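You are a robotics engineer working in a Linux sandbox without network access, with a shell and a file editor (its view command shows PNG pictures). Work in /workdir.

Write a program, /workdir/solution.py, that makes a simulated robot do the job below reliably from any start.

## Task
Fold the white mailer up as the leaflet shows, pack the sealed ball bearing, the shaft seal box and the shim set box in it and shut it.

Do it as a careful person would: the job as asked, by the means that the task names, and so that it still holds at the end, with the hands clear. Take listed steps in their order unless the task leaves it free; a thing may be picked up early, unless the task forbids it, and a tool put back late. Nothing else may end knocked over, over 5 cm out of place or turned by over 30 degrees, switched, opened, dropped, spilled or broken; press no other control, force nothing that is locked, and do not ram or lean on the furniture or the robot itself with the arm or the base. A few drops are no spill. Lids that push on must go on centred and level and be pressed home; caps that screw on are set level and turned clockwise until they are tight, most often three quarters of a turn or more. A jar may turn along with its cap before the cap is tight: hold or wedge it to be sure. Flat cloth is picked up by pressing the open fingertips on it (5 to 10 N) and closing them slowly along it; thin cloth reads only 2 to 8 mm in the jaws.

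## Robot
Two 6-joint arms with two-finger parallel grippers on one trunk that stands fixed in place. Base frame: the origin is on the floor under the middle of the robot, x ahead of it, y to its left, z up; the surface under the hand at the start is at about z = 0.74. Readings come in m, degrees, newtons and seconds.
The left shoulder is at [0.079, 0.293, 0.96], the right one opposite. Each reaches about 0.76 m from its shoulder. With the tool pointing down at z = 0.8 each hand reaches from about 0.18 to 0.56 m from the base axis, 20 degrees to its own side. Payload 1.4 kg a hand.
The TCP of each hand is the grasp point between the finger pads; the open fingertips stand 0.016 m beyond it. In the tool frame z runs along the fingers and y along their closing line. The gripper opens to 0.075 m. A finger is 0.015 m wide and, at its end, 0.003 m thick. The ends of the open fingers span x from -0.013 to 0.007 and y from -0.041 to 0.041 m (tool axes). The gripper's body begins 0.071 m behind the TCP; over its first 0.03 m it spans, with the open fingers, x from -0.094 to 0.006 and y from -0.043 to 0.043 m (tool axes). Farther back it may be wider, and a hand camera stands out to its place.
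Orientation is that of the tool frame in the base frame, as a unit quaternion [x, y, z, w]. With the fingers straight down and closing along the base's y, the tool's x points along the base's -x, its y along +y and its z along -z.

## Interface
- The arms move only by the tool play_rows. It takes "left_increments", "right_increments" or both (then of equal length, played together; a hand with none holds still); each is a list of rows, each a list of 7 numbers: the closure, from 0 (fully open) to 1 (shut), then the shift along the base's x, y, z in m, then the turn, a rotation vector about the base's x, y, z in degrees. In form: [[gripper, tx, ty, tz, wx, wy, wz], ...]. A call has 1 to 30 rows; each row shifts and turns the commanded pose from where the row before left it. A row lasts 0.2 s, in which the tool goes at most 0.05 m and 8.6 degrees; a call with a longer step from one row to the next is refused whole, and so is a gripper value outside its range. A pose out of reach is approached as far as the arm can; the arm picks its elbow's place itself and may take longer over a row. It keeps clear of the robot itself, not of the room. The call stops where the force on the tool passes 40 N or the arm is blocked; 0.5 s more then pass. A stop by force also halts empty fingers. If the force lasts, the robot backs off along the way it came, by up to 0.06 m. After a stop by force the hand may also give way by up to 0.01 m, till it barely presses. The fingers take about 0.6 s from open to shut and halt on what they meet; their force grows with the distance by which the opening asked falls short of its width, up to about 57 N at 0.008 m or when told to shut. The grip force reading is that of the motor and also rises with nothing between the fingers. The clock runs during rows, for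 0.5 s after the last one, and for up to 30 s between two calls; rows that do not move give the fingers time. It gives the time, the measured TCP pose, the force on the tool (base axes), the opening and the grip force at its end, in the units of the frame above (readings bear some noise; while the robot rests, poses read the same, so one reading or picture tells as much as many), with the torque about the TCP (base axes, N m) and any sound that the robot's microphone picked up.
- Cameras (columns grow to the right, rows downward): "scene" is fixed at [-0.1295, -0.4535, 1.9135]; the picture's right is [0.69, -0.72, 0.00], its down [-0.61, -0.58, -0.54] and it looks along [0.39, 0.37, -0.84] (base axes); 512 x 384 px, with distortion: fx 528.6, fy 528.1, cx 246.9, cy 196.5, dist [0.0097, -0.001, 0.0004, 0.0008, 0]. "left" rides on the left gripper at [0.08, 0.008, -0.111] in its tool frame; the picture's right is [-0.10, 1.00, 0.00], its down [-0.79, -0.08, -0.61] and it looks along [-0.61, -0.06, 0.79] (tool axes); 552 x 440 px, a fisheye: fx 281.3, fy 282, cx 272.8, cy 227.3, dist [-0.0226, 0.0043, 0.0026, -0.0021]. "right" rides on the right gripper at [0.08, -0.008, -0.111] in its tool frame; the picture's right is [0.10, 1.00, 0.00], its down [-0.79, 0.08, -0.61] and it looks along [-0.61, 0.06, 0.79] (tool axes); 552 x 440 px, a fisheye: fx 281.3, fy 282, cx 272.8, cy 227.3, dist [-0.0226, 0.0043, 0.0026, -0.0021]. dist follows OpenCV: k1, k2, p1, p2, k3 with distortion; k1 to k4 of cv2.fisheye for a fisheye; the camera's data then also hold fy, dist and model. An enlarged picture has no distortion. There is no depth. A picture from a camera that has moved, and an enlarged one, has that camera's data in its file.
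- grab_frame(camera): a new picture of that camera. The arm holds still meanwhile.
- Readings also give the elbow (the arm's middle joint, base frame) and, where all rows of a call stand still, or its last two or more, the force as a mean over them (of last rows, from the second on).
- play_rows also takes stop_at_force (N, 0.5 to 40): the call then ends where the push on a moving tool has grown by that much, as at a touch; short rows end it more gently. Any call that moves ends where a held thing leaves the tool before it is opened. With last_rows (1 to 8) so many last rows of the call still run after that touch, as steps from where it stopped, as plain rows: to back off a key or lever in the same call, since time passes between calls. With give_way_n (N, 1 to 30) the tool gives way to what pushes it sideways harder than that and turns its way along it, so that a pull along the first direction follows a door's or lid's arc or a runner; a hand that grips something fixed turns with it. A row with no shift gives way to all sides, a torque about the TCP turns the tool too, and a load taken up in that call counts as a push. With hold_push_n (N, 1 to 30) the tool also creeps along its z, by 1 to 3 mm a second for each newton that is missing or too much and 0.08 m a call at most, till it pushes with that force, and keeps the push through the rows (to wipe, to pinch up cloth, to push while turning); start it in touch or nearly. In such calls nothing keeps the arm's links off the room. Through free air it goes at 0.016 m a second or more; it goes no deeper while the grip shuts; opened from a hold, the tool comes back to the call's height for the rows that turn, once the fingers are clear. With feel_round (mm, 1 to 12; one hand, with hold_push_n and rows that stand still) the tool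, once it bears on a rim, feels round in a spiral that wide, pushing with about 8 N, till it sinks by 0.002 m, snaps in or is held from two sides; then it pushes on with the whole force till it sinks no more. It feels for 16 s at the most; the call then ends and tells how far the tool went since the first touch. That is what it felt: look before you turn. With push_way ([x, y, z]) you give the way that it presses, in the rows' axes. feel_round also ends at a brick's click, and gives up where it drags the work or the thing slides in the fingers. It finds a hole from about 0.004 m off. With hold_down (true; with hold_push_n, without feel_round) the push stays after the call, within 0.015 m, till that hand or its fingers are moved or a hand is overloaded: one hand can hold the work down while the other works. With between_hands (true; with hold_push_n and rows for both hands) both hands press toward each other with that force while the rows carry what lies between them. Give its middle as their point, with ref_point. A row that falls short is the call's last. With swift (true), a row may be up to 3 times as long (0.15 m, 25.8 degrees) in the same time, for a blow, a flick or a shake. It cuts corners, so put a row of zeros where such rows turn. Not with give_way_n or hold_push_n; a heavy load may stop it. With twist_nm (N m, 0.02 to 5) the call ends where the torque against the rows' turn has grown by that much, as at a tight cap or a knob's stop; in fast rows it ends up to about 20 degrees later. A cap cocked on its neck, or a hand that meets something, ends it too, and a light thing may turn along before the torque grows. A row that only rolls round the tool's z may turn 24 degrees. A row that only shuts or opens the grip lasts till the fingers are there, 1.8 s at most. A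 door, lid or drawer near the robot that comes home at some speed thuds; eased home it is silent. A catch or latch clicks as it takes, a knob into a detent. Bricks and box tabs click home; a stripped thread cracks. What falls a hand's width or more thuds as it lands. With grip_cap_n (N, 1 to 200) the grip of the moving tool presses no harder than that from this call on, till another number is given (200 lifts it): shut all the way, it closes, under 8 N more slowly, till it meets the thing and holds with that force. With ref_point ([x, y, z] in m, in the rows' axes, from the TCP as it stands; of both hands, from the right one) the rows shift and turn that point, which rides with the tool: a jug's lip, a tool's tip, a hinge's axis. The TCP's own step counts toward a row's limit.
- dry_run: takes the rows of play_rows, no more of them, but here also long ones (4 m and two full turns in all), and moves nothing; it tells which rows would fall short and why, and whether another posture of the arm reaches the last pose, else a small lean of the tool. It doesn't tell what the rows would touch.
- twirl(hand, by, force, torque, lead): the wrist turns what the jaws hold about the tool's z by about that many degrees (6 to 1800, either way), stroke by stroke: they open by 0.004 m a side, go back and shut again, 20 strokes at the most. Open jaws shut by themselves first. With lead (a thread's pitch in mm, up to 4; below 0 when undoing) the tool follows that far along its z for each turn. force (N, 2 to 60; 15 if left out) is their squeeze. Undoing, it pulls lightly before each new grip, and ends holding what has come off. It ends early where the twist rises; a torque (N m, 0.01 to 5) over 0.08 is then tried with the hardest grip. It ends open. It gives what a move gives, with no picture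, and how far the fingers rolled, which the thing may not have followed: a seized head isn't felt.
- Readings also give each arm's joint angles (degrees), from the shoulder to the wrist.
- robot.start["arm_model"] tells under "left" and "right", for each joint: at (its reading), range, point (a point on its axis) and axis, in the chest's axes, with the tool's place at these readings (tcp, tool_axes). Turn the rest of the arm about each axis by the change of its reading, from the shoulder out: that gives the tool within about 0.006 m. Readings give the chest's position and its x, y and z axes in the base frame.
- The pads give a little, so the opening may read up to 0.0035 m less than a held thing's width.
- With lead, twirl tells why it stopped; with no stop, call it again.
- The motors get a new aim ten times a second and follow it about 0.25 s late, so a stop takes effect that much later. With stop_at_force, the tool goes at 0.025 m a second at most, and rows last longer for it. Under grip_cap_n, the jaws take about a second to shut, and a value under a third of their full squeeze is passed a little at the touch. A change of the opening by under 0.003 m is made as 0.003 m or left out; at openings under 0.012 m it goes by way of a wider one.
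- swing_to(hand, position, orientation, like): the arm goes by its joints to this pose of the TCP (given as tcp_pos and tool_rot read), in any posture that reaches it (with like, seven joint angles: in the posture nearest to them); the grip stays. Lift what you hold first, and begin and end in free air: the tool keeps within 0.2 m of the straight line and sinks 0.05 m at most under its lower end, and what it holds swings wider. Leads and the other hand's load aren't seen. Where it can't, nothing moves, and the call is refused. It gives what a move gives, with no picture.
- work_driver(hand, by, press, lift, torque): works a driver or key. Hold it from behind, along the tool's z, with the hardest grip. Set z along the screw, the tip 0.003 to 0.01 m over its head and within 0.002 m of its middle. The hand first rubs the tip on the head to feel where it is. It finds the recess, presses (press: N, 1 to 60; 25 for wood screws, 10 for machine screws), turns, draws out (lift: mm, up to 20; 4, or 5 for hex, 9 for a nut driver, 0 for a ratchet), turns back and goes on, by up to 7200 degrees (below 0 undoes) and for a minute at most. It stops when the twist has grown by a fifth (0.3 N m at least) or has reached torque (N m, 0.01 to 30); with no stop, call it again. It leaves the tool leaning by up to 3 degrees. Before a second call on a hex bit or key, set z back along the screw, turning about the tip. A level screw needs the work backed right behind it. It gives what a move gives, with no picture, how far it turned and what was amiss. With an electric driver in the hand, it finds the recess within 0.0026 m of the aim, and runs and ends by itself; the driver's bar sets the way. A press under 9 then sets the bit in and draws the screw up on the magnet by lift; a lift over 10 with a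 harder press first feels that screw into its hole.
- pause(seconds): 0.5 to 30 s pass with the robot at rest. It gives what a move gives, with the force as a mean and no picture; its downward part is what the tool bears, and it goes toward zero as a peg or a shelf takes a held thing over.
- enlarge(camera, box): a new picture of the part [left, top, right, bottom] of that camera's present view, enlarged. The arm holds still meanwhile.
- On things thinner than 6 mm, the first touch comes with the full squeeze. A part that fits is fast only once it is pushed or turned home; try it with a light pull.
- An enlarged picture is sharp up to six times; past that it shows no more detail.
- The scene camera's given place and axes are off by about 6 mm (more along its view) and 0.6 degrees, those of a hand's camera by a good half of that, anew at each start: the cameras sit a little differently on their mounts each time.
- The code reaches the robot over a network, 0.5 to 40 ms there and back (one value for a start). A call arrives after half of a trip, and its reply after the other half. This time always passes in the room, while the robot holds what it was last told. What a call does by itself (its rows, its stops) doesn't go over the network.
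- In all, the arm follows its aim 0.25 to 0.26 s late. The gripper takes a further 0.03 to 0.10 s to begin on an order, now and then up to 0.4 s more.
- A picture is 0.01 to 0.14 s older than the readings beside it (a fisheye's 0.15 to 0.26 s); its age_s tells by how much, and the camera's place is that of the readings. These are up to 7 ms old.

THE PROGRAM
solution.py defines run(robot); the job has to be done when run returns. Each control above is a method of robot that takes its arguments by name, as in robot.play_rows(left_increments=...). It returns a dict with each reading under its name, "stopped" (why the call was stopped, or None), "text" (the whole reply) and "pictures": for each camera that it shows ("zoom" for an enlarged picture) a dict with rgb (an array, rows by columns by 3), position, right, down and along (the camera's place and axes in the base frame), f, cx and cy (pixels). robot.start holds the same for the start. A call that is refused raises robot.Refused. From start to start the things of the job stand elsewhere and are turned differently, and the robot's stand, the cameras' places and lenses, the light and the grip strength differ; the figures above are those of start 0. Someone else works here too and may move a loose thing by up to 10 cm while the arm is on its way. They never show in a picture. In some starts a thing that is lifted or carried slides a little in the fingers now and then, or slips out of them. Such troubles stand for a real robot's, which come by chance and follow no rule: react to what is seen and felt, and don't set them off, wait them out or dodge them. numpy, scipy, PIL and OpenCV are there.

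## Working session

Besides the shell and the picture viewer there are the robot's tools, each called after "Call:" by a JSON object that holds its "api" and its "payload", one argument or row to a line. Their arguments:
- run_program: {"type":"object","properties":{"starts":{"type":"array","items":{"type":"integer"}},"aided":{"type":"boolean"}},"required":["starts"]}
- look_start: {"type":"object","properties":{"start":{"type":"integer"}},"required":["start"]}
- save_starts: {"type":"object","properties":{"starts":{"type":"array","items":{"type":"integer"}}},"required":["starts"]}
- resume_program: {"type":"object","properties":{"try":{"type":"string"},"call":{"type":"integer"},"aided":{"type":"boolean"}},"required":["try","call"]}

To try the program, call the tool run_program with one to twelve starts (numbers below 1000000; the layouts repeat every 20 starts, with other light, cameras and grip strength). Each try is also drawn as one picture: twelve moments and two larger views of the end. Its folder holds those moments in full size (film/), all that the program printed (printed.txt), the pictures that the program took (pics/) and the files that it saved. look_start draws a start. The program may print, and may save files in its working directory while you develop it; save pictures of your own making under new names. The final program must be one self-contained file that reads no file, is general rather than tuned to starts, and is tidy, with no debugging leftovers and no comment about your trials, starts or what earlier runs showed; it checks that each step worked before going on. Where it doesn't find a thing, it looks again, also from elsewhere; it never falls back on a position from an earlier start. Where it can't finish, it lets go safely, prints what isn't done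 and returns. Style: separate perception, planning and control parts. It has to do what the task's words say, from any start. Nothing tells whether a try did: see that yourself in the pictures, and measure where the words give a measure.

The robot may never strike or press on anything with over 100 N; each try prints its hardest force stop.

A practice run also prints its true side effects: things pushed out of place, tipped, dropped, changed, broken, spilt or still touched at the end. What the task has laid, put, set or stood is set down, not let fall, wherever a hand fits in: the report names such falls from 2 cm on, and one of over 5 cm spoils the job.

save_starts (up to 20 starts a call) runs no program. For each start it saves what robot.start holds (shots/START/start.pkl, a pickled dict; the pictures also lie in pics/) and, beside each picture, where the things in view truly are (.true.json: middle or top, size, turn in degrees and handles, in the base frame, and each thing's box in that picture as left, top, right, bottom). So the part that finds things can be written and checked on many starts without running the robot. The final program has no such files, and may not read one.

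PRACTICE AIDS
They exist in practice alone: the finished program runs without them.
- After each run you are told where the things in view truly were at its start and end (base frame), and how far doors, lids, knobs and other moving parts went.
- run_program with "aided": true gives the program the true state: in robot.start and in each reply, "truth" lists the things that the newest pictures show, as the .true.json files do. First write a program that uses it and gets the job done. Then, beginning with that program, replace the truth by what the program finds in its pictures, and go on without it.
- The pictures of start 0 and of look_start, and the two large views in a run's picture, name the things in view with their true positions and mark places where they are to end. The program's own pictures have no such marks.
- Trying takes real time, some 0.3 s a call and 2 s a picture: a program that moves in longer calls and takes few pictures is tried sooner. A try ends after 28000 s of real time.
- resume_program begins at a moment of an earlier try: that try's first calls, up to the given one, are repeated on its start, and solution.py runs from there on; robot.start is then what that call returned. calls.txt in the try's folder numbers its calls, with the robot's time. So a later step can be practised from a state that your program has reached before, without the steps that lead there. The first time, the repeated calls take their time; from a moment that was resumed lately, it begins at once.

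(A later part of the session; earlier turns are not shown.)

View /workdir/tmp/a.png

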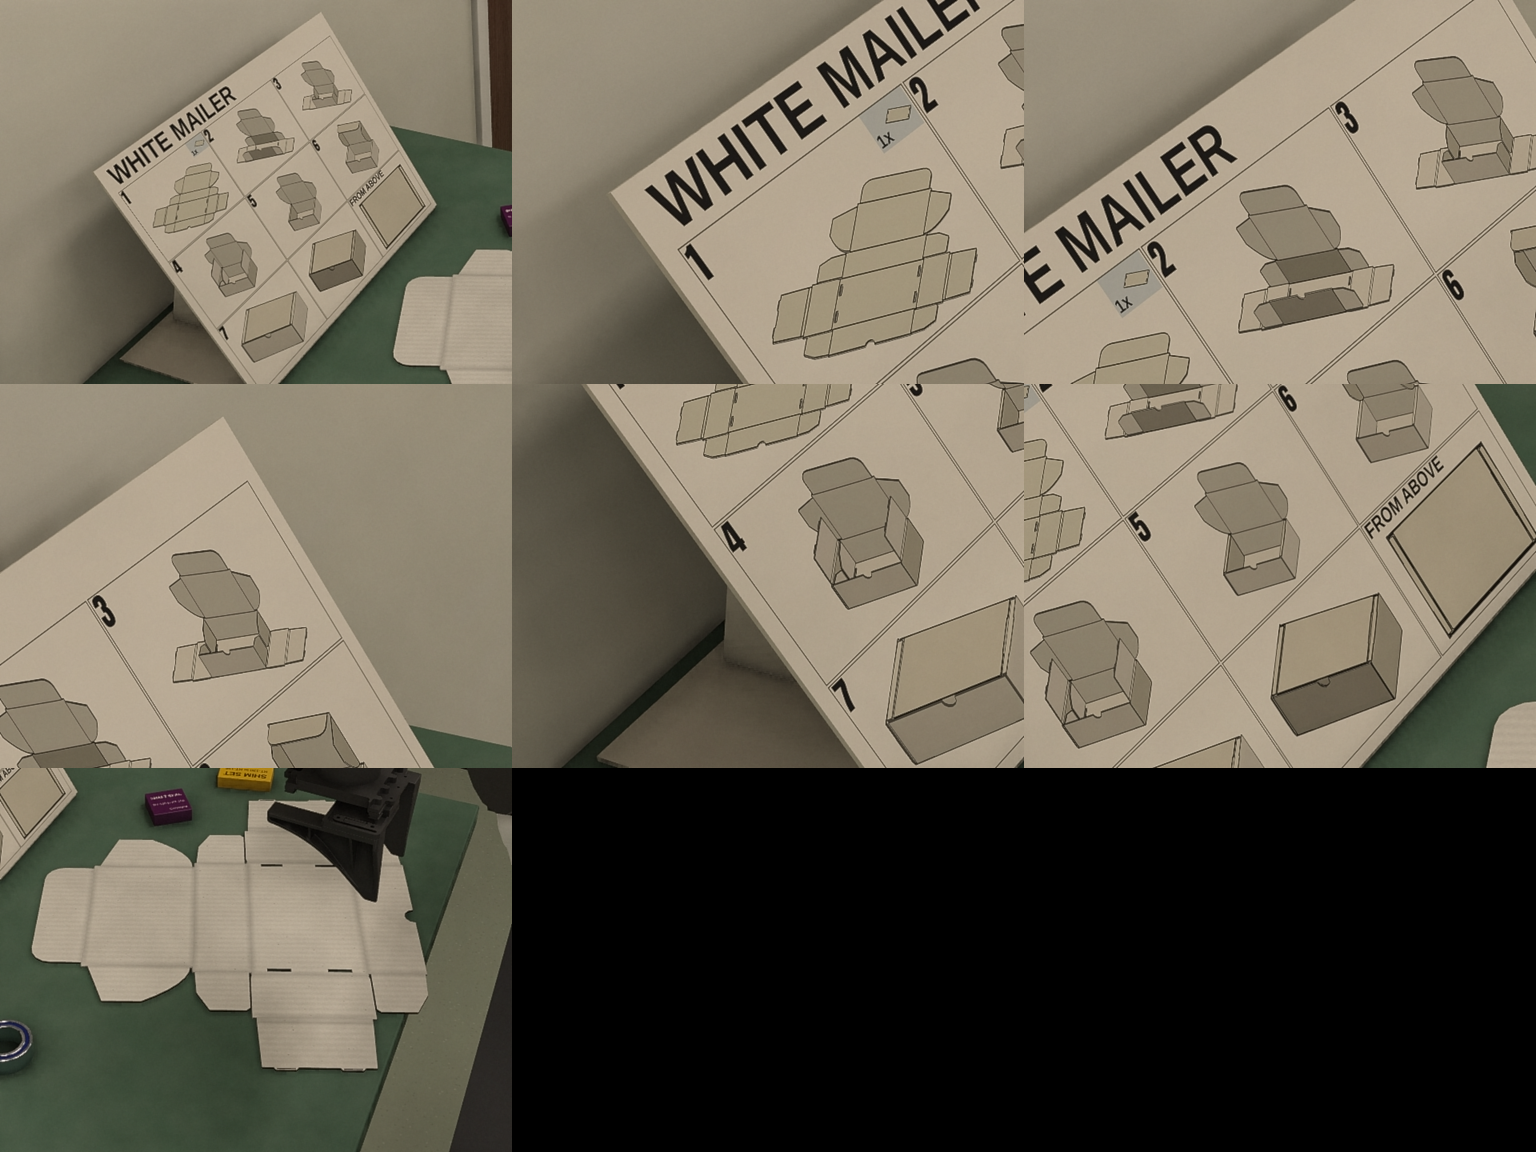

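View /workdir/runs/002_start7/film.png

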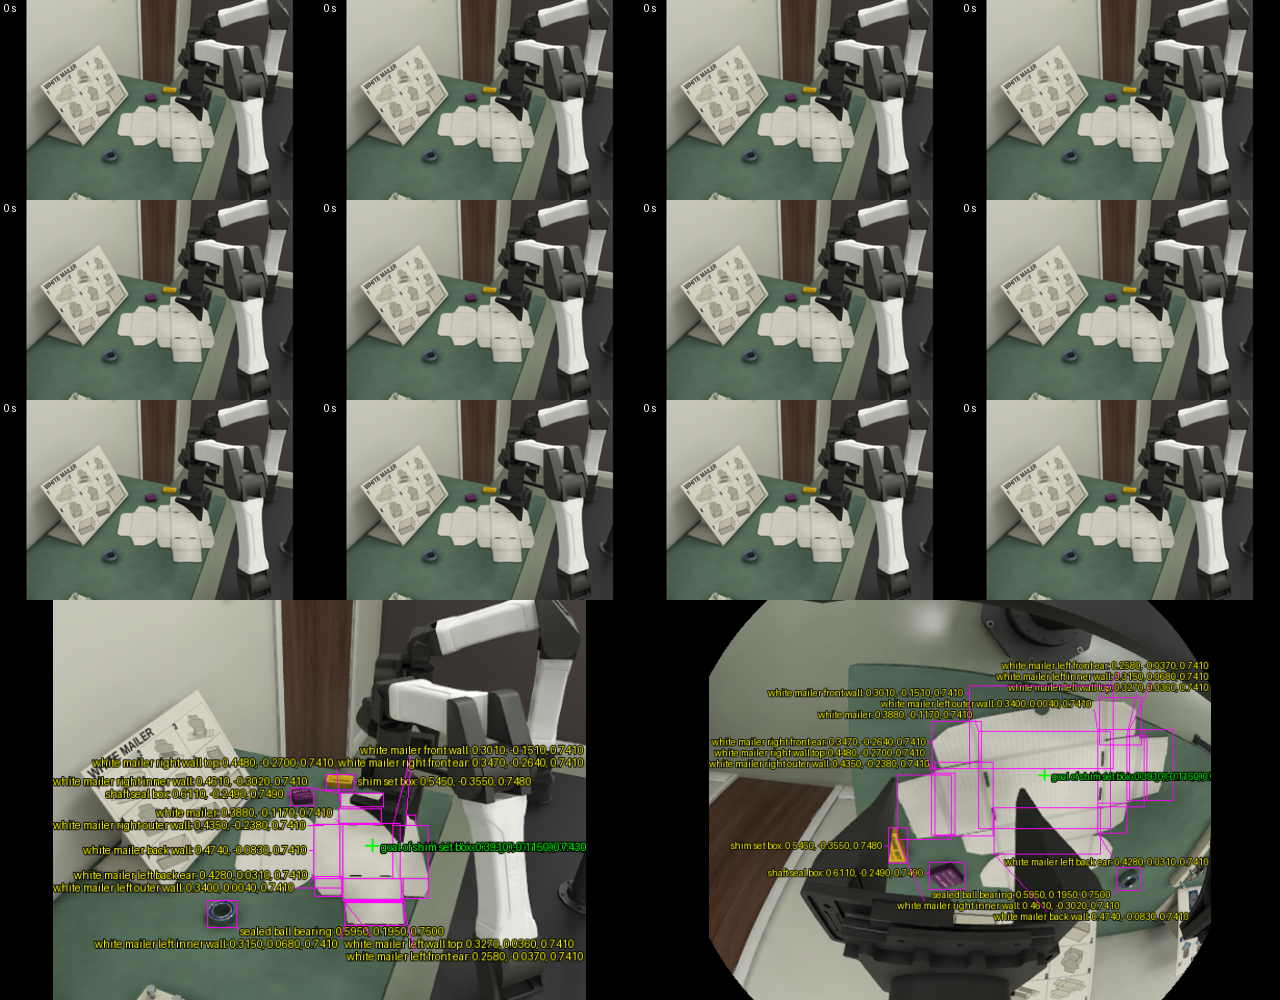

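```bash
cd /workdir
cat > solution.py <<'EOF'
import numpy as np, json, pickle, os, sys, time
from PIL import Image
def run(robot):
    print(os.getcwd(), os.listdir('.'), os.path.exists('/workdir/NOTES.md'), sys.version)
    s=robot.start
    print(s['left_tcp_pos'],s['right_tcp_pos'])
    t=time.time()
    r=robot.play_rows(left_increments=[[0,0.01,0.02,0,0,0,0]]*5)
    print(time.time()-t, r['text']); print(list(r.keys()), list(r['pictures'].keys()))
    for i in range(3):
        r=robot.play_rows(left_increments=[[0,0,0,0,0,0,0]]*1)
        print(r['time'],r['left_tcp_pos'],r['left_tool_rot'],r['left_wrist_force'])
    for i in range(6):
        r=robot.play_rows(left_increments=[[0,0,0.002,0,0,0,0]]*1)
        print(r['time'],r['left_tcp_pos'],r['left_tool_rot'],r['left_wrist_force'])
    for i in range(6):
        r=robot.play_rows(left_increments=[[0,0,0,-0.002,0,0,0]]*1)
        print(r['time'],r['left_tcp_pos'],r['left_tool_rot'],r['left_wrist_force'])
    for i in range(6):
        r=robot.play_rows(left_increments=[[0,0,0,0.002,0,0,0]]*1)
        print(r['time'],r['left_tcp_pos'],r['left_tool_rot'],r['left_wrist_force'])
    print(robot.dry_run(left_increments=[[0,0.5,0,0,0,0,0]])['text'])
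    r=robot.grab_frame(camera='left'); print(r['text'], list(r.keys()), [t['name'] for t in r['truth']])
    r=robot.enlarge(camera='scene',box=[200,60,360,200])
EOF
```

```text
(no output)
```

Call:
{"api": "run_program", "payload": {
  "starts": [11],
  "aided": true
}}

```text
start 11: the program ran to its end; ended at 17 s after 25 calls; force stops 0; side effects: none; picture: runs/003_start11/film.png
truly, at the start (base frame, m): white mailer middle [0.331, -0.001, 0.741], turned -90.0 degrees; sealed ball bearing middle [0.477, 0.334, 0.75], turned -121.0 degrees; white mailer inside top [0.335, -0.001, 0.743], turned -90.0 degrees; shaft seal box middle [0.584, -0.193, 0.749], turned -78.0 degrees; shim set box middle [0.42, -0.291, 0.748], turned 17.0 degrees; white mailer right outer wall middle [0.331, -0.131, 0.741], turned to 0.0 degrees (shut 90.0, open 0.0); white mailer right wall top middle [0.331, -0.166, 0.741], turned to 0.0 degrees (shut 90.0, open 0.0); white mailer right front ear middle [0.239, -0.123, 0.741], turned to -0.0 degrees (shut 90.0, open 0.0); white mailer right inner wall middle [0.331, -0.2, 0.741], turned to 0.0 degrees (shut 90.0, open 0.0); white mailer right back ear middle [0.423, -0.123, 0.741], turned to 0.0 degrees (shut 90.0, open 0.0); white mailer left front ear middle [0.24, 0.122, 0.741], turned to -0.0 degrees (shut 90.0, open 0.0); white mailer front wall middle [0.238, -0.001, 0.741], turned to 0.0 degrees (shut 90.0, open 0.0); white mailer left outer wall middle [0.331, 0.129, 0.741], turned to 0.0 degrees (shut 90.0, open 0.0); white mailer left wall top middle [0.331, 0.164, 0.741], turned to 0.0 degrees (shut 90.0, open 0.0); white mailer back wall middle [0.424, -0.001, 0.741], turned to -0.0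 degrees (shut 90.0, open 0.0); white mailer left inner wall middle [0.332, 0.198, 0.741], turned to 0.0 degrees (shut 90.0, open 0.0)
truly, at the end (base frame, m): white mailer middle [0.331, -0.001, 0.741], turned -90.0 degrees; sealed ball bearing middle [0.477, 0.334, 0.75], turned -121.0 degrees; white mailer inside top [0.335, -0.001, 0.743], turned -90.0 degrees; shaft seal box middle [0.584, -0.193, 0.749], turned -78.0 degrees; shim set box middle [0.42, -0.291, 0.748], turned 17.0 degrees; white mailer right outer wall middle [0.331, -0.131, 0.741], turned to 0.0 degrees (shut 90.0, open 0.0); white mailer right wall top middle [0.331, -0.166, 0.741], turned to 0.0 degrees (shut 90.0, open 0.0); white mailer right front ear middle [0.239, -0.123, 0.741], turned to -0.0 degrees (shut 90.0, open 0.0); white mailer right inner wall middle [0.331, -0.2, 0.741], turned to 0.0 degrees (shut 90.0, open 0.0); white mailer left inner wall middle [0.332, 0.198, 0.741], turned to 0.0 degrees (shut 90.0, open 0.0); white mailer left wall top middle [0.331, 0.164, 0.741], turned to 0.0 degrees (shut 90.0, open 0.0); white mailer right back ear middle [0.423, -0.123, 0.741], turned to 0.0 degrees (shut 90.0, open 0.0); white mailer left outer wall middle [0.331, 0.129, 0.741], turned to 0.0 degrees (shut 90.0, open 0.0); white mailer left front ear middle [0.24, 0.122, 0.741], turned to -0.0 degrees (shut 90.0, open 0.0); white mailer front wall middle [0.238, -0.001, 0.741], turned to 0.0 degrees (shut 90.0, open 0.0); white mailer left back ear middle [0.423, 0.121, 0.741], turned to 0.0 degrees (shut 90.0, open 0.0)
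truly, parts that move: white mailer right outer wall turns from 90 (shut) to 0 (open) degrees: 0 at the start, 0 to 0 on the way, 0 at the end; white mailer right wall top turns from 90 (shut) to 0 (open) degrees: 0 at the start, 0 to 0 on the way, 0 at the end; white mailer right front ear turns from 90 (shut) to 0 (open) degrees: -0 at the start, -0 to -0 on the way, -0 at the end; white mailer right inner wall turns from 90 (shut) to 0 (open) degrees: 0 at the start, 0 to 0 on the way, 0 at the end; white mailer right back ear turns from 90 (shut) to 0 (open) degrees: 0 at the start, 0 to 0 on the way, 0 at the end; white mailer left front ear turns from 90 (shut) to 0 (open) degrees: -0 at the start, -0 to -0 on the way, -0 at the end; white mailer front wall turns from 90 (shut) to 0 (open) degrees: 0 at the start, 0 to 0 on the way, 0 at the end; white mailer left outer wall turns from 90 (shut) to 0 (open) degrees: 0 at the start, 0 to 0 on the way, 0 at the end
_tcp_pos', 'right_tool_rot', 'right_wrist_force', 'right_wrist_torque', 'right_gripper_width', 'right_grasp_force', 'right_joint angles', 'right_elbow', "left joints allow a turn about the tool's z of", 'chest position', 'chest axes', 'truth', 'pictures'] []
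2.3 [0.3131, 0.1722, 0.9796] [0.003, 1.0, -0.002, -0.008] [1.7, -1.5, 1.5]
3.0 [0.3131, 0.1722, 0.9796] [0.003, 1.0, -0.002, -0.008] [2.1, -0.9, 0.6]
3.7 [0.3131, 0.1722, 0.9796] [0.003, 1.0, -0.002, -0.008] [2.6, -1.1, 0.7]
4.4 [0.3131, 0.1724, 0.9796] [0.004, 1.0, -0.002, -0.008] [2.3, -1.1, 1.4]
5.1 [0.3126, 0.174, 0.9793] [0.005, 1.0, -0.002, -0.009] [1.2, -1.0, 0.4]
5.9 [0.3118, 0.176, 0.9793] [0.005, 1.0, -0.002, -0.01] [1.7, -1.7, 0.5]
6.6 [0.3117, 0.1788, 0.9794] [0.005, 1.0, -0.002, -0.01] [1.9, -0.4, 1.6]
7.3 [0.3119, 0.1801, 0.9802] [0.005, 1.0, -0.002, -0.008] [2.2, -1.2, 2.0]
8.0 [0.3114, 0.1825, 0.9805] [0.005, 1.0, -0.002, -0.009] [2.2, -1.7, 0.8]
8.7 [0.3097, 0.1834, 0.9788] [0.006, 1.0, -0.001, -0.011] [1.9, -1.2, 1.5]
9.5 [0.31, 0.1833, 0.9778] [0.006, 1.0, -0.001, -0.011] [2.0, -1.3, 0.1]
10.2 [0.3102, 0.1832, 0.9753] [0.006, 1.0, -0.001, -0.01] [2.1, -0.6, 0.9]
10.9 [0.3109, 0.1829, 0.9742] [0.006, 1.0, -0.002, -0.009] [2.0, -0.8, 0.7]
11.6 [0.3099, 0.1832, 0.9714] [0.006, 1.0, -0.001, -0.011] [1.4, -0.9, 1.0]
12.3 [0.3109, 0.1832, 0.9708] [0.006, 1.0, -0.002, -0.009] [1.4, -0.6, 0.7]
13.1 [0.3106, 0.1833, 0.9705] [0.006, 1.0, -0.002, -0.01] [1.5, -1.7, 0.8]
13.8 [0.3102, 0.1833, 0.9704] [0.006, 1.0, -0.001, -0.01] [0.9, -1.3, 0.3]
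14.5 [0.31, 0.1834, 0.9706] [0.006, 1.0, -0.001, -0.011] [0.3, -0.7, -0.7]
15.2 [0.3099, 0.1834, 0.9707] [0.006, 1.0, -0.001, -0.011] [0.0, -0.5, -0.5]
15.9 [0.3097, 0.1834, 0.9707] [0.006, 1.0, -0.001, -0.011] [-0.6, -0.6, -1.3]
16.7 [0.3083, 0.184, 0.9712] [0.006, 1.0, 0.001, -0.015] [0.1, -0.5, -1.4]
left hand would fall short: row 1 (row 1: joint 4 at its end (1 is at the shoulder); short by 0.383 m and 0.0 degrees; no clear posture reaches the last pose from here)
taken ['stopped', 'text', 'taken', 'truth', 'pictures'] ['white mailer', 'sealed ball bearing', 'white mailer inside', 'shaft seal box', 'shim set box', 'white mailer right outer wall', 'white mailer right wall top', 'white mailer right front ear', 'white mailer right inner wall', 'white mailer left inner wall', 'white mailer left wall top', 'white mailer right back ear', 'white mailer left outer wall', 'white mailer left front ear', 'white mailer front wall', 'white mailer left back ear']
```

```bash
cd /workdir; head -c 2000 runs/003_start11/printed.txt; ls runs/003_start11/pics; python3 -c "
import sys,pkgutil
print([m.name for m in pkgutil.iter_modules() if 'site-packages' in str(m.module_finder)])"; which gcc g++ cc
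```

```text
/workdir/runs/003_start11 ['.link', 'solution.py', 'printed.txt', 'pics'] True 3.13.15 (main, Aug  5 2026, 12:25:43) [GCC 15.3.0]
[0.2605, 0.073, 0.9833] [0.3093, -0.1218, 0.9496]
0.7702748775482178 time: 1.5
left_tcp_pos: [0.313, 0.1711, 0.9797]
left_tool_rot: [-0.004, 1.0, -0.002, -0.008]
left_wrist_force: [2.4, -1.9, 0.4]
left_wrist_torque: [-0.01, 0.03, 0.04]
left_gripper_width: 0.075
left_grasp_force: 0.1
left_joint angles: [23.1, 11.9, 0.0, 91.7, 77.2, 89.4, 23.5]
left_elbow: [0.129, 0.2711, 1.218]
right_tcp_pos: [0.3093, -0.1218, 0.9496]
right_tool_rot: [-0.007, 1.0, 0.008, 0.001]
right_wrist_force: [0.6, 0.2, -0.2]
right_wrist_torque: [-0.01, -0.02, -0.02]
right_gripper_width: 0.075
right_grasp_force: 0.0
right_joint angles: [31.0, 15.4, 0.0, 94.0, 70.1, 89.2, 30.2]
right_elbow: [0.137, -0.2541, 1.2149]
left joints allow a turn about the tool's z of: [150.0, -100.0]
chest position: [0.0002, -0.0002, 0.96]
chest axes: [[1.0, 0.0, 0.0], [0.0, 1.0, 0.0], [0.0, 0.0, 1.0]]
['stopped', 'text', 'time', 'left_tcp_pos', 'left_tool_rot', 'left_wrist_force', 'left_wrist_torque', 'left_gripper_width', 'left_grasp_force', 'left_joint angles', 'left_elbow', 'right_tcp_pos', 'right_tool_rot', 'right_wrist_force', 'right_wrist_torque', 'right_gripper_width', 'right_grasp_force', 'right_joint angles', 'right_elbow', "left joints allow a turn about the tool's z of", 'chest position', 'chest axes', 'truth', 'pictures'] []
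2.3 [0.3131, 0.1722, 0.9796] [0.003, 1.0, -0.002, -0.008] [1.7, -1.5, 1.5]
3.0 [0.3131, 0.1722, 0.9796] [0.003, 1.0, -0.002, -0.008] [2.1, -0.9, 0.6]
3.7 [0.3131, 0.1722, 0.9796] [0.003, 1.0, -0.002, -0.008] [2.6, -1.1, 0.7]
4.4 [0.3131, 0.1724, 0.9796] [0.004, 1.0, -0.002, -0.008] [2.3, -1.1, 1.4]
5.1 [0.3126, 0.174, 0.9793] [0.005, 1.0, -0.002, -0.009] [1.2, -1.0, 0.4]
5.9 [0.3118, 0.176, 0.9793] [0.005, 1.0, -0.002, -0.01] [1.7, -1.7, 0.5]
6.6 [0.3117, 0.1788, 0.9794] [0.005, 1.0, -0.002, -0.01] [1.9, -0.4, 1.6]
7.3 [0.3119, 0.1801, 0.9802] [0.005, 1.0, -0000_left.json
000_left.png
000_right.json
000_right.png
000_scene.json
000_scene.png
027_left.json
027_left.png
028_zoom.json
028_zoom.png
['OpenGL', 'PIL', 'absl', 'etils', 'fsspec', 'glfw', 'importlib_resources', 'mujoco', 'numpy', 'scipy', 'typing_extensions', 'zipp']which: no gcc in (/usr/local/sbin:/usr/local/bin:/usr/sbin:/usr/bin:/sbin:/bin)
which: no g++ in (/usr/local/sbin:/usr/local/bin:/usr/sbin:/usr/bin:/sbin:/bin)
which: no cc in (/usr/local/sbin:/usr/local/bin:/usr/sbin:/usr/bin:/sbin:/bin)
```

View /workdir/tmp/a.png

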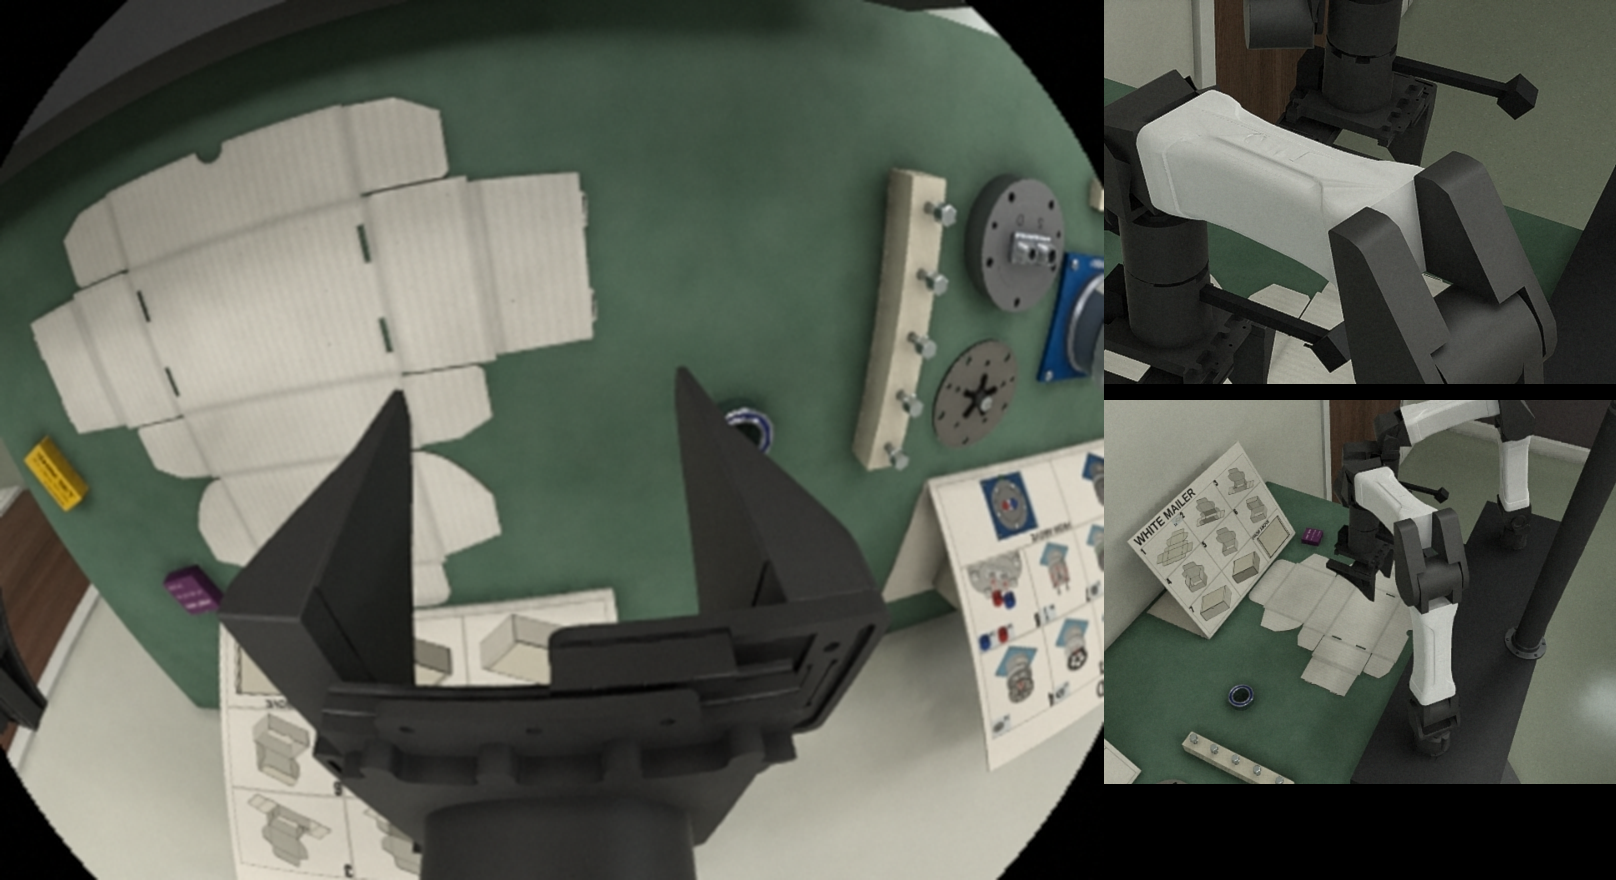

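```bash
cd /workdir; cat > dev.py <<'EOF'
import numpy as np, pickle, os, sys, time, json
from scipy.spatial.transform import Rotation as Rot
import cv2
np.set_printoptions(precision=4, suppress=True, linewidth=170)
HANDS=('left','right')
def rv(v): return Rot.from_rotvec(np.asarray(v,float)).as_matrix()
def rvd(v): return rv(np.radians(v))
def logR(R): return Rot.from_matrix(R).as_rotvec()
def T(R=np.eye(3),p=(0,0,0)):
    M=np.eye(4); M[:3,:3]=R; M[:3,3]=p; return M
def inv(M): return T(M[:3,:3].T,-M[:3,:3].T@M[:3,3])
def ap(M,P): return np.asarray(P,float)@M[:3,:3].T+M[:3,3]
def unit(v): v=np.asarray(v,float); return v/np.linalg.norm(v)
def frame(z,x):
    z=unit(z); x=np.asarray(x,float); x=unit(x-z*(x@z)); return np.column_stack([x,np.cross(z,x),z])
DOWN=frame([0,0,-1],[-1,0,0])
def Rz(d): return rvd([0,0,d])
def Ry(d): return rvd([0,d,0])
def Rx(d): return rvd([d,0,0])
J=[0,1,3,4,5,6]
class Kin:
    def __init__(s,m,chest):
        s.q0=np.radians(np.array(m['at'])[J]); s.lim=np.radians(np.array(m['range'])[J])
        s.pt=np.array(m['point'])[J]+chest; s.ax=np.array([unit(m['axis'][j]) for j in J])
        U,_,V=np.linalg.svd(np.array(m['tool_axes']).T)
        s.M=T(U@V,np.array(m['tcp'])+chest)
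    def chain(s,q):
        G=np.eye(4); pts=[];axs=[]
        for i in range(6):
            pts.append(ap(G,s.pt[i])); axs.append(G[:3,:3]@s.ax[i])
            R=cv2.Rodrigues(s.ax[i]*(q[i]-s.q0[i]))[0]; G=G@T(R,s.pt[i]-R@s.pt[i])
        return G@s.M,np.array(pts),np.array(axs)
    def fk(s,q): return s.chain(q)[0]
    def jac(s,q):
        M,p,a=s.chain(q); return M,np.vstack([np.cross(a,M[:3,3]-p).T,a.T])
    def ik(s,G,q=None,it=60):
        q=s.q0.copy() if q is None else q.copy()
        W=np.array([1,1,1,.2,.2,.2])
        for _ in range(it):
            M,Jm=s.jac(q); e=np.r_[G[:3,3]-M[:3,3],cv2.Rodrigues(G[:3,:3]@M[:3,:3].T)[0].ravel()]*W
            if np.linalg.norm(e)<2e-5: break
            Jw=Jm*W[:,None]; d=np.linalg.solve(Jw.T@Jw+1e-5*np.eye(6),Jw.T@e)
            d*=min(1,0.4/max(1e-9,abs(d).max())); q=np.clip(q+d,s.lim[:,0],s.lim[:,1])
        return q,np.linalg.norm(e)
def read_pose(r,h): return T(Rot.from_quat(r[h+'_tool_rot']).as_matrix(),r[h+'_tcp_pos'])
def read_q(r,h): return np.radians(np.array(r[h+'_joint angles'])[J])
def cam_pose(p):
    U,_,V=np.linalg.svd(np.column_stack([p['right'],p['down'],p['along']])); return T(U@V,p['position'])
def project(p,P,C=None):
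    C=cam_pose(p) if C is None else C
    X=ap(inv(C),P); m=p.get('model'); k=p.get('dist')
    if m=='fisheye':
        r=np.hypot(X[...,0],X[...,1])+1e-12; t=np.arctan2(r,X[...,2]); t2=t*t
        d=t*(1+t2*(k[0]+t2*(k[1]+t2*(k[2]+t2*k[3]))))/r; x=X[...,0]*d; y=X[...,1]*d
    else:
        z=np.maximum(X[...,2],1e-3); x=X[...,0]/z; y=X[...,1]/z
        if m=='radial':
            r2=x*x+y*y; d=1+r2*(k[0]+r2*(k[1]+r2*k[4]))
            x,y=x*d+2*k[2]*x*y+k[3]*(r2+2*x*x), y*d+k[2]*(r2+2*y*y)+2*k[3]*x*y
    return np.stack([p['f']*x+p['cx'],p.get('fy',p['f'])*y+p['cy']],-1)
def lerpT(A,B,t):
    return T(rv(t*logR(B[:3,:3]@A[:3,:3].T))@A[:3,:3],A[:3,3]*(1-t)+B[:3,3]*t)
class Dev:
    def __init__(s,robot,state=None):
        s.robot=robot; s.r=robot.start; s.log=[]; s.f=open('log.txt','w'); s.truth={}; s.n=0
        s.cmd={h:read_pose(s.r,h) for h in HANDS}; s.g={h:round(1-s.r[h+'_gripper_width']/0.075,2) for h in HANDS}
        s.g={h:min(1,max(0,v)) for h,v in s.g.items()}
        if 'arm_model' in s.r: s.kin={h:Kin(s.r['arm_model'][h],np.array(s.r['chest position'])) for h in HANDS}
        s.upd(s.r)
    def p(s,*a): print(*a,file=s.f,flush=True)
    def upd(s,r):
        for t in r.get('truth',[]) or []: s.truth[t['name'].replace('white mailer ','')]=t
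    def pose(s,h): return read_pose(s.r,h)
    def F(s,h): return np.array(s.r[h+'_wrist_force'])
    def rows(s,h,poses,gs):
        out=[];A=s.cmd[h]
        for B,g in zip(poses,gs):
            out.append([float(g)]+list(map(float,B[:3,3]-A[:3,3]))+list(map(float,np.degrees(logR(B[:3,:3]@A[:3,:3].T))))); A=B
        return out
    def play(s,paths,grips=None,**kw):
        n=max(len(v) for v in paths.values()); grips=grips or {}
        for i in range(0,n,30):
            a={};end={}
            for h,P in paths.items():
                P=(list(P)+[P[-1]]*n)[:n][i:i+30]; g=grips.get(h,s.g[h]); g=[g]*n if np.isscalar(g) else (list(g)+[g[-1]]*n)[:n]
                a[h+'_increments']=s.rows(h,P,g[i:i+30]); end[h]=(P[-1],g[i:i+30][-1])
            r=s.robot.play_rows(**a,**kw); s.r=r; s.n+=1
            for h in paths: s.cmd[h],s.g[h]=end[h]
            s.log.append(('move',{k:v for k,v in r.items() if k not in('pictures','truth')},dict(s.cmd),kw))
            if r['stopped']:
                s.p('  STOPPED',r['stopped'])
                for h in paths: s.cmd[h]=s.pose(h)
                break
        return s.r
    def seg(s,A,B,step=0.03,deg=7):
        n=int(max(1,np.ceil(max(np.linalg.norm(B[:3,3]-A[:3,3])/step,np.degrees(np.linalg.norm(logR(B[:3,:3]@A[:3,:3].T)))/deg)-1e-6)))
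        return [lerpT(A,B,(i+1)/n) for i in range(n)]
    def via(s,h,Ts,step=0.03,deg=7):
        out=[];A=s.cmd[h]
        for B in Ts: out+=s.seg(A,B,step,deg); A=B
        return out
    def go(s,step=0.03,deg=7,grips=None,kw={},**tg):
        return s.play({h:s.via(h,v if isinstance(v,list) else [v],step,deg) for h,v in tg.items()},grips,**kw)
    def settle(s,h,G,n=3,tol=0.0012):
        for _ in range(n):
            M=s.pose(h); e=G[:3,3]-M[:3,3]
            if np.linalg.norm(e)<tol: break
            C=s.cmd[h].copy(); C[:3,3]+=e; C[:3,:3]=rv(0.7*logR(G[:3,:3]@M[:3,:3].T))@C[:3,:3]; s.go(**{h:C})
    def grip(s,h,g,n=3,**kw): return s.play({h:[s.cmd[h]]*n},{h:g},**kw)
    def pic(s,cam,box=None,tag=''):
        r=s.robot.grab_frame(camera=cam) if box is None else s.robot.enlarge(camera=cam,box=[int(b) for b in box])
        s.upd(r); p=dict(list(r['pictures'].values())[0]); s.n+=1
        s.log.append(('pic',cam,p,r.get('truth'),{k:v for k,v in s.r.items() if k not in('pictures','truth')},tag)); return p
    def angles(s):
        ab=lambda n:''.join(w[0] for w in n.split()).upper()
        return ' '.join(f"{ab(n)}={t['now']:.0f}" for n,t in s.truth.items() if 'now' in t and abs(t['now'])>0.5)+f" box {s.truth['white mailer']['centre']} {s.truth['white mailer']['yaw']} t{s.truth['white mailer']['tilt']}"
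    def save(s): pickle.dump((s.robot.start,s.log),open('log.pkl','wb'))
def box_frame(truth):
    t=truth['white mailer']; return T(Rz(t['yaw']+90),[t['centre'][0],t['centre'][1],0.74])
def montage(ims,cols,path,scale=1):
    h=max(i.shape[0] for i in ims); w=max(i.shape[1] for i in ims); rows=-(-len(ims)//cols)
    M=np.zeros((rows*h,cols*w,3),np.uint8)
    for k,i in enumerate(ims): M[k//cols*h:k//cols*h+i.shape[0],k%cols*w:k%cols*w+i.shape[1]]=i[...,:3]
    if scale!=1: M=cv2.resize(M,None,fx=scale,fy=scale,interpolation=cv2.INTER_AREA if scale<1 else cv2.INTER_CUBIC)
    cv2.imwrite(path,M[...,::-1])
def last_run():
    import glob; return sorted(glob.glob('/workdir/runs/*'))[-1]
EOF
cat > solution.py <<'EOF'
import sys; sys.path.insert(0,'/workdir')
from dev import *
def run(robot):
    d=Dev(robot); B=box_frame(d.truth); c=B[:3,3]
    park={'left':T(DOWN,[0.28,0.42,0.98]),'right':T(DOWN,[0.28,-0.42,0.98])}
    d.go(**park)
    p=d.pic('scene')
    for u in (-0.06,0.08,0.22):
        for v in (-0.14,0,0.14):
            q=project(p,ap(B,[u,v,0])); d.pic('scene',[q[0]-50,q[1]-38,q[0]+50,q[1]+38],'geo')
    rng=np.random.default_rng(0)
    for h,sg in (('left',1),('right',-1)):
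        for i in range(16):
            for _ in range(200):
                R=Rz(rng.uniform(-70,70)-sg*20)@Rx(rng.uniform(-40,40))@Ry(rng.uniform(-20,35))@DOWN
                G=T(R,c+[rng.uniform(-.08,.08),sg*rng.uniform(-.05,.2),rng.uniform(.08,.22)])
                q,e=d.kin[h].ik(G)
                cam=ap(G,[.08,0,-.111]); al=R@[-.61,0,.79]
                if e<1e-3 and unit(c-cam)@al>0.85 and (np.minimum(q-d.kin[h].lim[:,0],d.kin[h].lim[:,1]-q)>.1).all(): break
            d.go(**{h:G}); d.play({h:[d.cmd[h]]}); d.pic(h,tag='cal')
        d.go(**{h:park[h]})
    G=T(DOWN,[0.33,-0.05,0.90]); d.go(right=G)
    d.go(left=T(Rx(-40)@Rz(-90)@DOWN,[0.33,0.12,0.90]))
    for g in (0,1):
        d.grip('right',g); p=d.pic('left',tag='finger')
        q=project(p,ap(d.pose('right'),[-0.03,0,-0.03])); d.pic('left',[q[0]-90,q[1]-70,q[0]+90,q[1]+70],'finger')
        d.pic('right',tag='finger')
    d.save()
EOF
```

```text
(no output)
```

Call:
{"api": "run_program", "payload": {
  "starts": [5],
  "aided": true
}}

```text
start 5: the program ran to its end; ended at 122 s after 119 calls; force stops 0; side effects: none; picture: runs/004_start5/film.png
truly, at the start (base frame, m): white mailer middle [0.351, -0.009, 0.741], turned -100.0 degrees; sealed ball bearing middle [0.501, 0.242, 0.75], turned 137.0 degrees; white mailer inside top [0.355, -0.01, 0.743], turned -100.0 degrees; shaft seal box middle [0.364, -0.31, 0.749], turned -55.0 degrees; shim set box middle [0.567, -0.254, 0.748], turned -25.0 degrees; white mailer left outer wall middle [0.375, 0.119, 0.741], turned to 0.0 degrees (shut 90.0, open 0.0); white mailer left front ear middle [0.283, 0.128, 0.741], turned to -0.0 degrees (shut 90.0, open 0.0); white mailer right inner wall middle [0.315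, -0.205, 0.741], turned to 0.0 degrees (shut 90.0, open 0.0); white mailer left wall top middle [0.381, 0.153, 0.741], turned to 0.0 degrees (shut 90.0, open 0.0); white mailer front wall middle [0.26, 0.008, 0.741], turned to 0.0 degrees (shut 90.0, open 0.0); white mailer right wall top middle [0.322, -0.171, 0.741], turned to 0.0 degrees (shut 90.0, open 0.0); white mailer left inner wall middle [0.387, 0.187, 0.741], turned to 0.0 degrees (shut 90.0, open 0.0); white mailer right back ear middle [0.419, -0.146, 0.741], turned to 0.0 degrees (shut 90.0, open 0.0); white mailer left back ear middle [0.464, 0.095, 0.741], turned to 0.0 degrees (shut 90.0, open 0.0); white mailer right outer wall middle [0.328, -0.137, 0.741], turned to 0.0 degrees (shut 90.0, open 0.0); white mailer back wall middle [0.443, -0.026, 0.741], turned to -0.0 degrees (shut 90.0, open 0.0)
truly, at the end (base frame, m): white mailer middle [0.351, -0.009, 0.741], turned -100.0 degrees; sealed ball bearing middle [0.501, 0.242, 0.75], turned 137.0 degrees; white mailer inside top [0.355, -0.01, 0.743], turned -100.0 degrees; shaft seal box middle [0.364, -0.31, 0.749], turned -55.0 degrees; shim set box middle [0.567, -0.254, 0.748], turned -25.0 degrees; white mailer left outer wall middle [0.375, 0.119, 0.741], turned to 0.0 degrees (shut 90.0, open 0.0); white mailer left front ear middle [0.283, 0.128, 0.741], turned to -0.0 degrees (shut 90.0, open 0.0); white mailer left wall top middle [0.381, 0.153, 0.741], turned to 0.0 degrees (shut 90.0, open 0.0); white mailer right outer wall middle [0.328, -0.137, 0.741], turned to 0.0 degrees (shut 90.0, open 0.0); white mailer left inner wall middle [0.387, 0.187, 0.741], turned to 0.0 degrees (shut 90.0, open 0.0); white mailer front wall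 middle [0.26, 0.008, 0.741], turned to 0.0 degrees (shut 90.0, open 0.0); white mailer right front ear middle [0.239, -0.113, 0.741], turned to -0.0 degrees (shut 90.0, open 0.0); white mailer right wall top middle [0.322, -0.171, 0.741], turned to 0.0 degrees (shut 90.0, open 0.0); white mailer back wall middle [0.443, -0.026, 0.741], turned to -0.0 degrees (shut 90.0, open 0.0); white mailer right back ear middle [0.419, -0.146, 0.741], turned to 0.0 degrees (shut 90.0, open 0.0); white mailer left back ear middle [0.464, 0.095, 0.741], turned to 0.0 degrees (shut 90.0, open 0.0)
truly, parts that move: white mailer left outer wall turns from 90 (shut) to 0 (open) degrees: 0 at the start, 0 to 0 on the way, 0 at the end; white mailer left front ear turns from 90 (shut) to 0 (open) degrees: -0 at the start, -0 to -0 on the way, -0 at the end; white mailer right inner wall turns from 90 (shut) to 0 (open) degrees: 0 at the start, 0 to 0 on the way, 0 at the end; white mailer left wall top turns from 90 (shut) to 0 (open) degrees: 0 at the start, 0 to 0 on the way, 0 at the end; white mailer front wall turns from 90 (shut) to 0 (open) degrees: 0 at the start, 0 to 0 on the way, 0 at the end; white mailer right wall top turns from 90 (shut) to 0 (open) degrees: 0 at the start, 0 to 0 on the way, 0 at the end; white mailer left inner wall turns from 90 (shut) to 0 (open) degrees: 0 at the start, 0 to 0 on the way, 0 at the end; white mailer right back ear turns from 90 (shut) to 0 (open) degrees: 0 at the start, 0 to 0 on the way, 0 at the end
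```

```bash
cd /workdir; cat > tmp/v1.py <<'EOF'
import sys; sys.path.insert(0,'/workdir')
from dev import *
st,log=pickle.load(open('runs/004_start5/log.pkl','rb'))
f=[l[2]['rgb'] for l in log if l[0]=='pic' and l[5]=='finger']
montage(f,3,'tmp/a.png')
tr={t['name']:t for t in st['truth']}
B=box_frame(tr)
# rectify
s=0.0004; us=np.arange(0.34,-0.16,-s); vs=np.arange(0.26,-0.26,-s)
U,V=np.meshgrid(us,vs,indexing='ij'); P=ap(B,np.stack([U,V,U*0+0.0025],-1))
acc=np.zeros(U.shape+(3,));w=np.zeros(U.shape)
for l in log:
    if l[0]=='pic' and l[5]=='geo':
        p=l[2]; q=project(p,P).astype(np.float32)
        im=cv2.remap(p['rgb'],q[...,0],q[...,1],cv2.INTER_LINEAR); m=np.clip(np.minimum(np.minimum(q[...,0],511-q[...,0]),np.minimum(q[...,1],383-q[...,1])),0,None)
        acc+=im*m[...,None]; w+=m
im=(acc/np.maximum(w,1e-6)[...,None]).astype(np.uint8)
cv2.imwrite('tmp/rect.png',im[...,::-1])
EOF
python3 tmp/v1.py; cat runs/004_start5/log.txt
```

```text
(no output)
```

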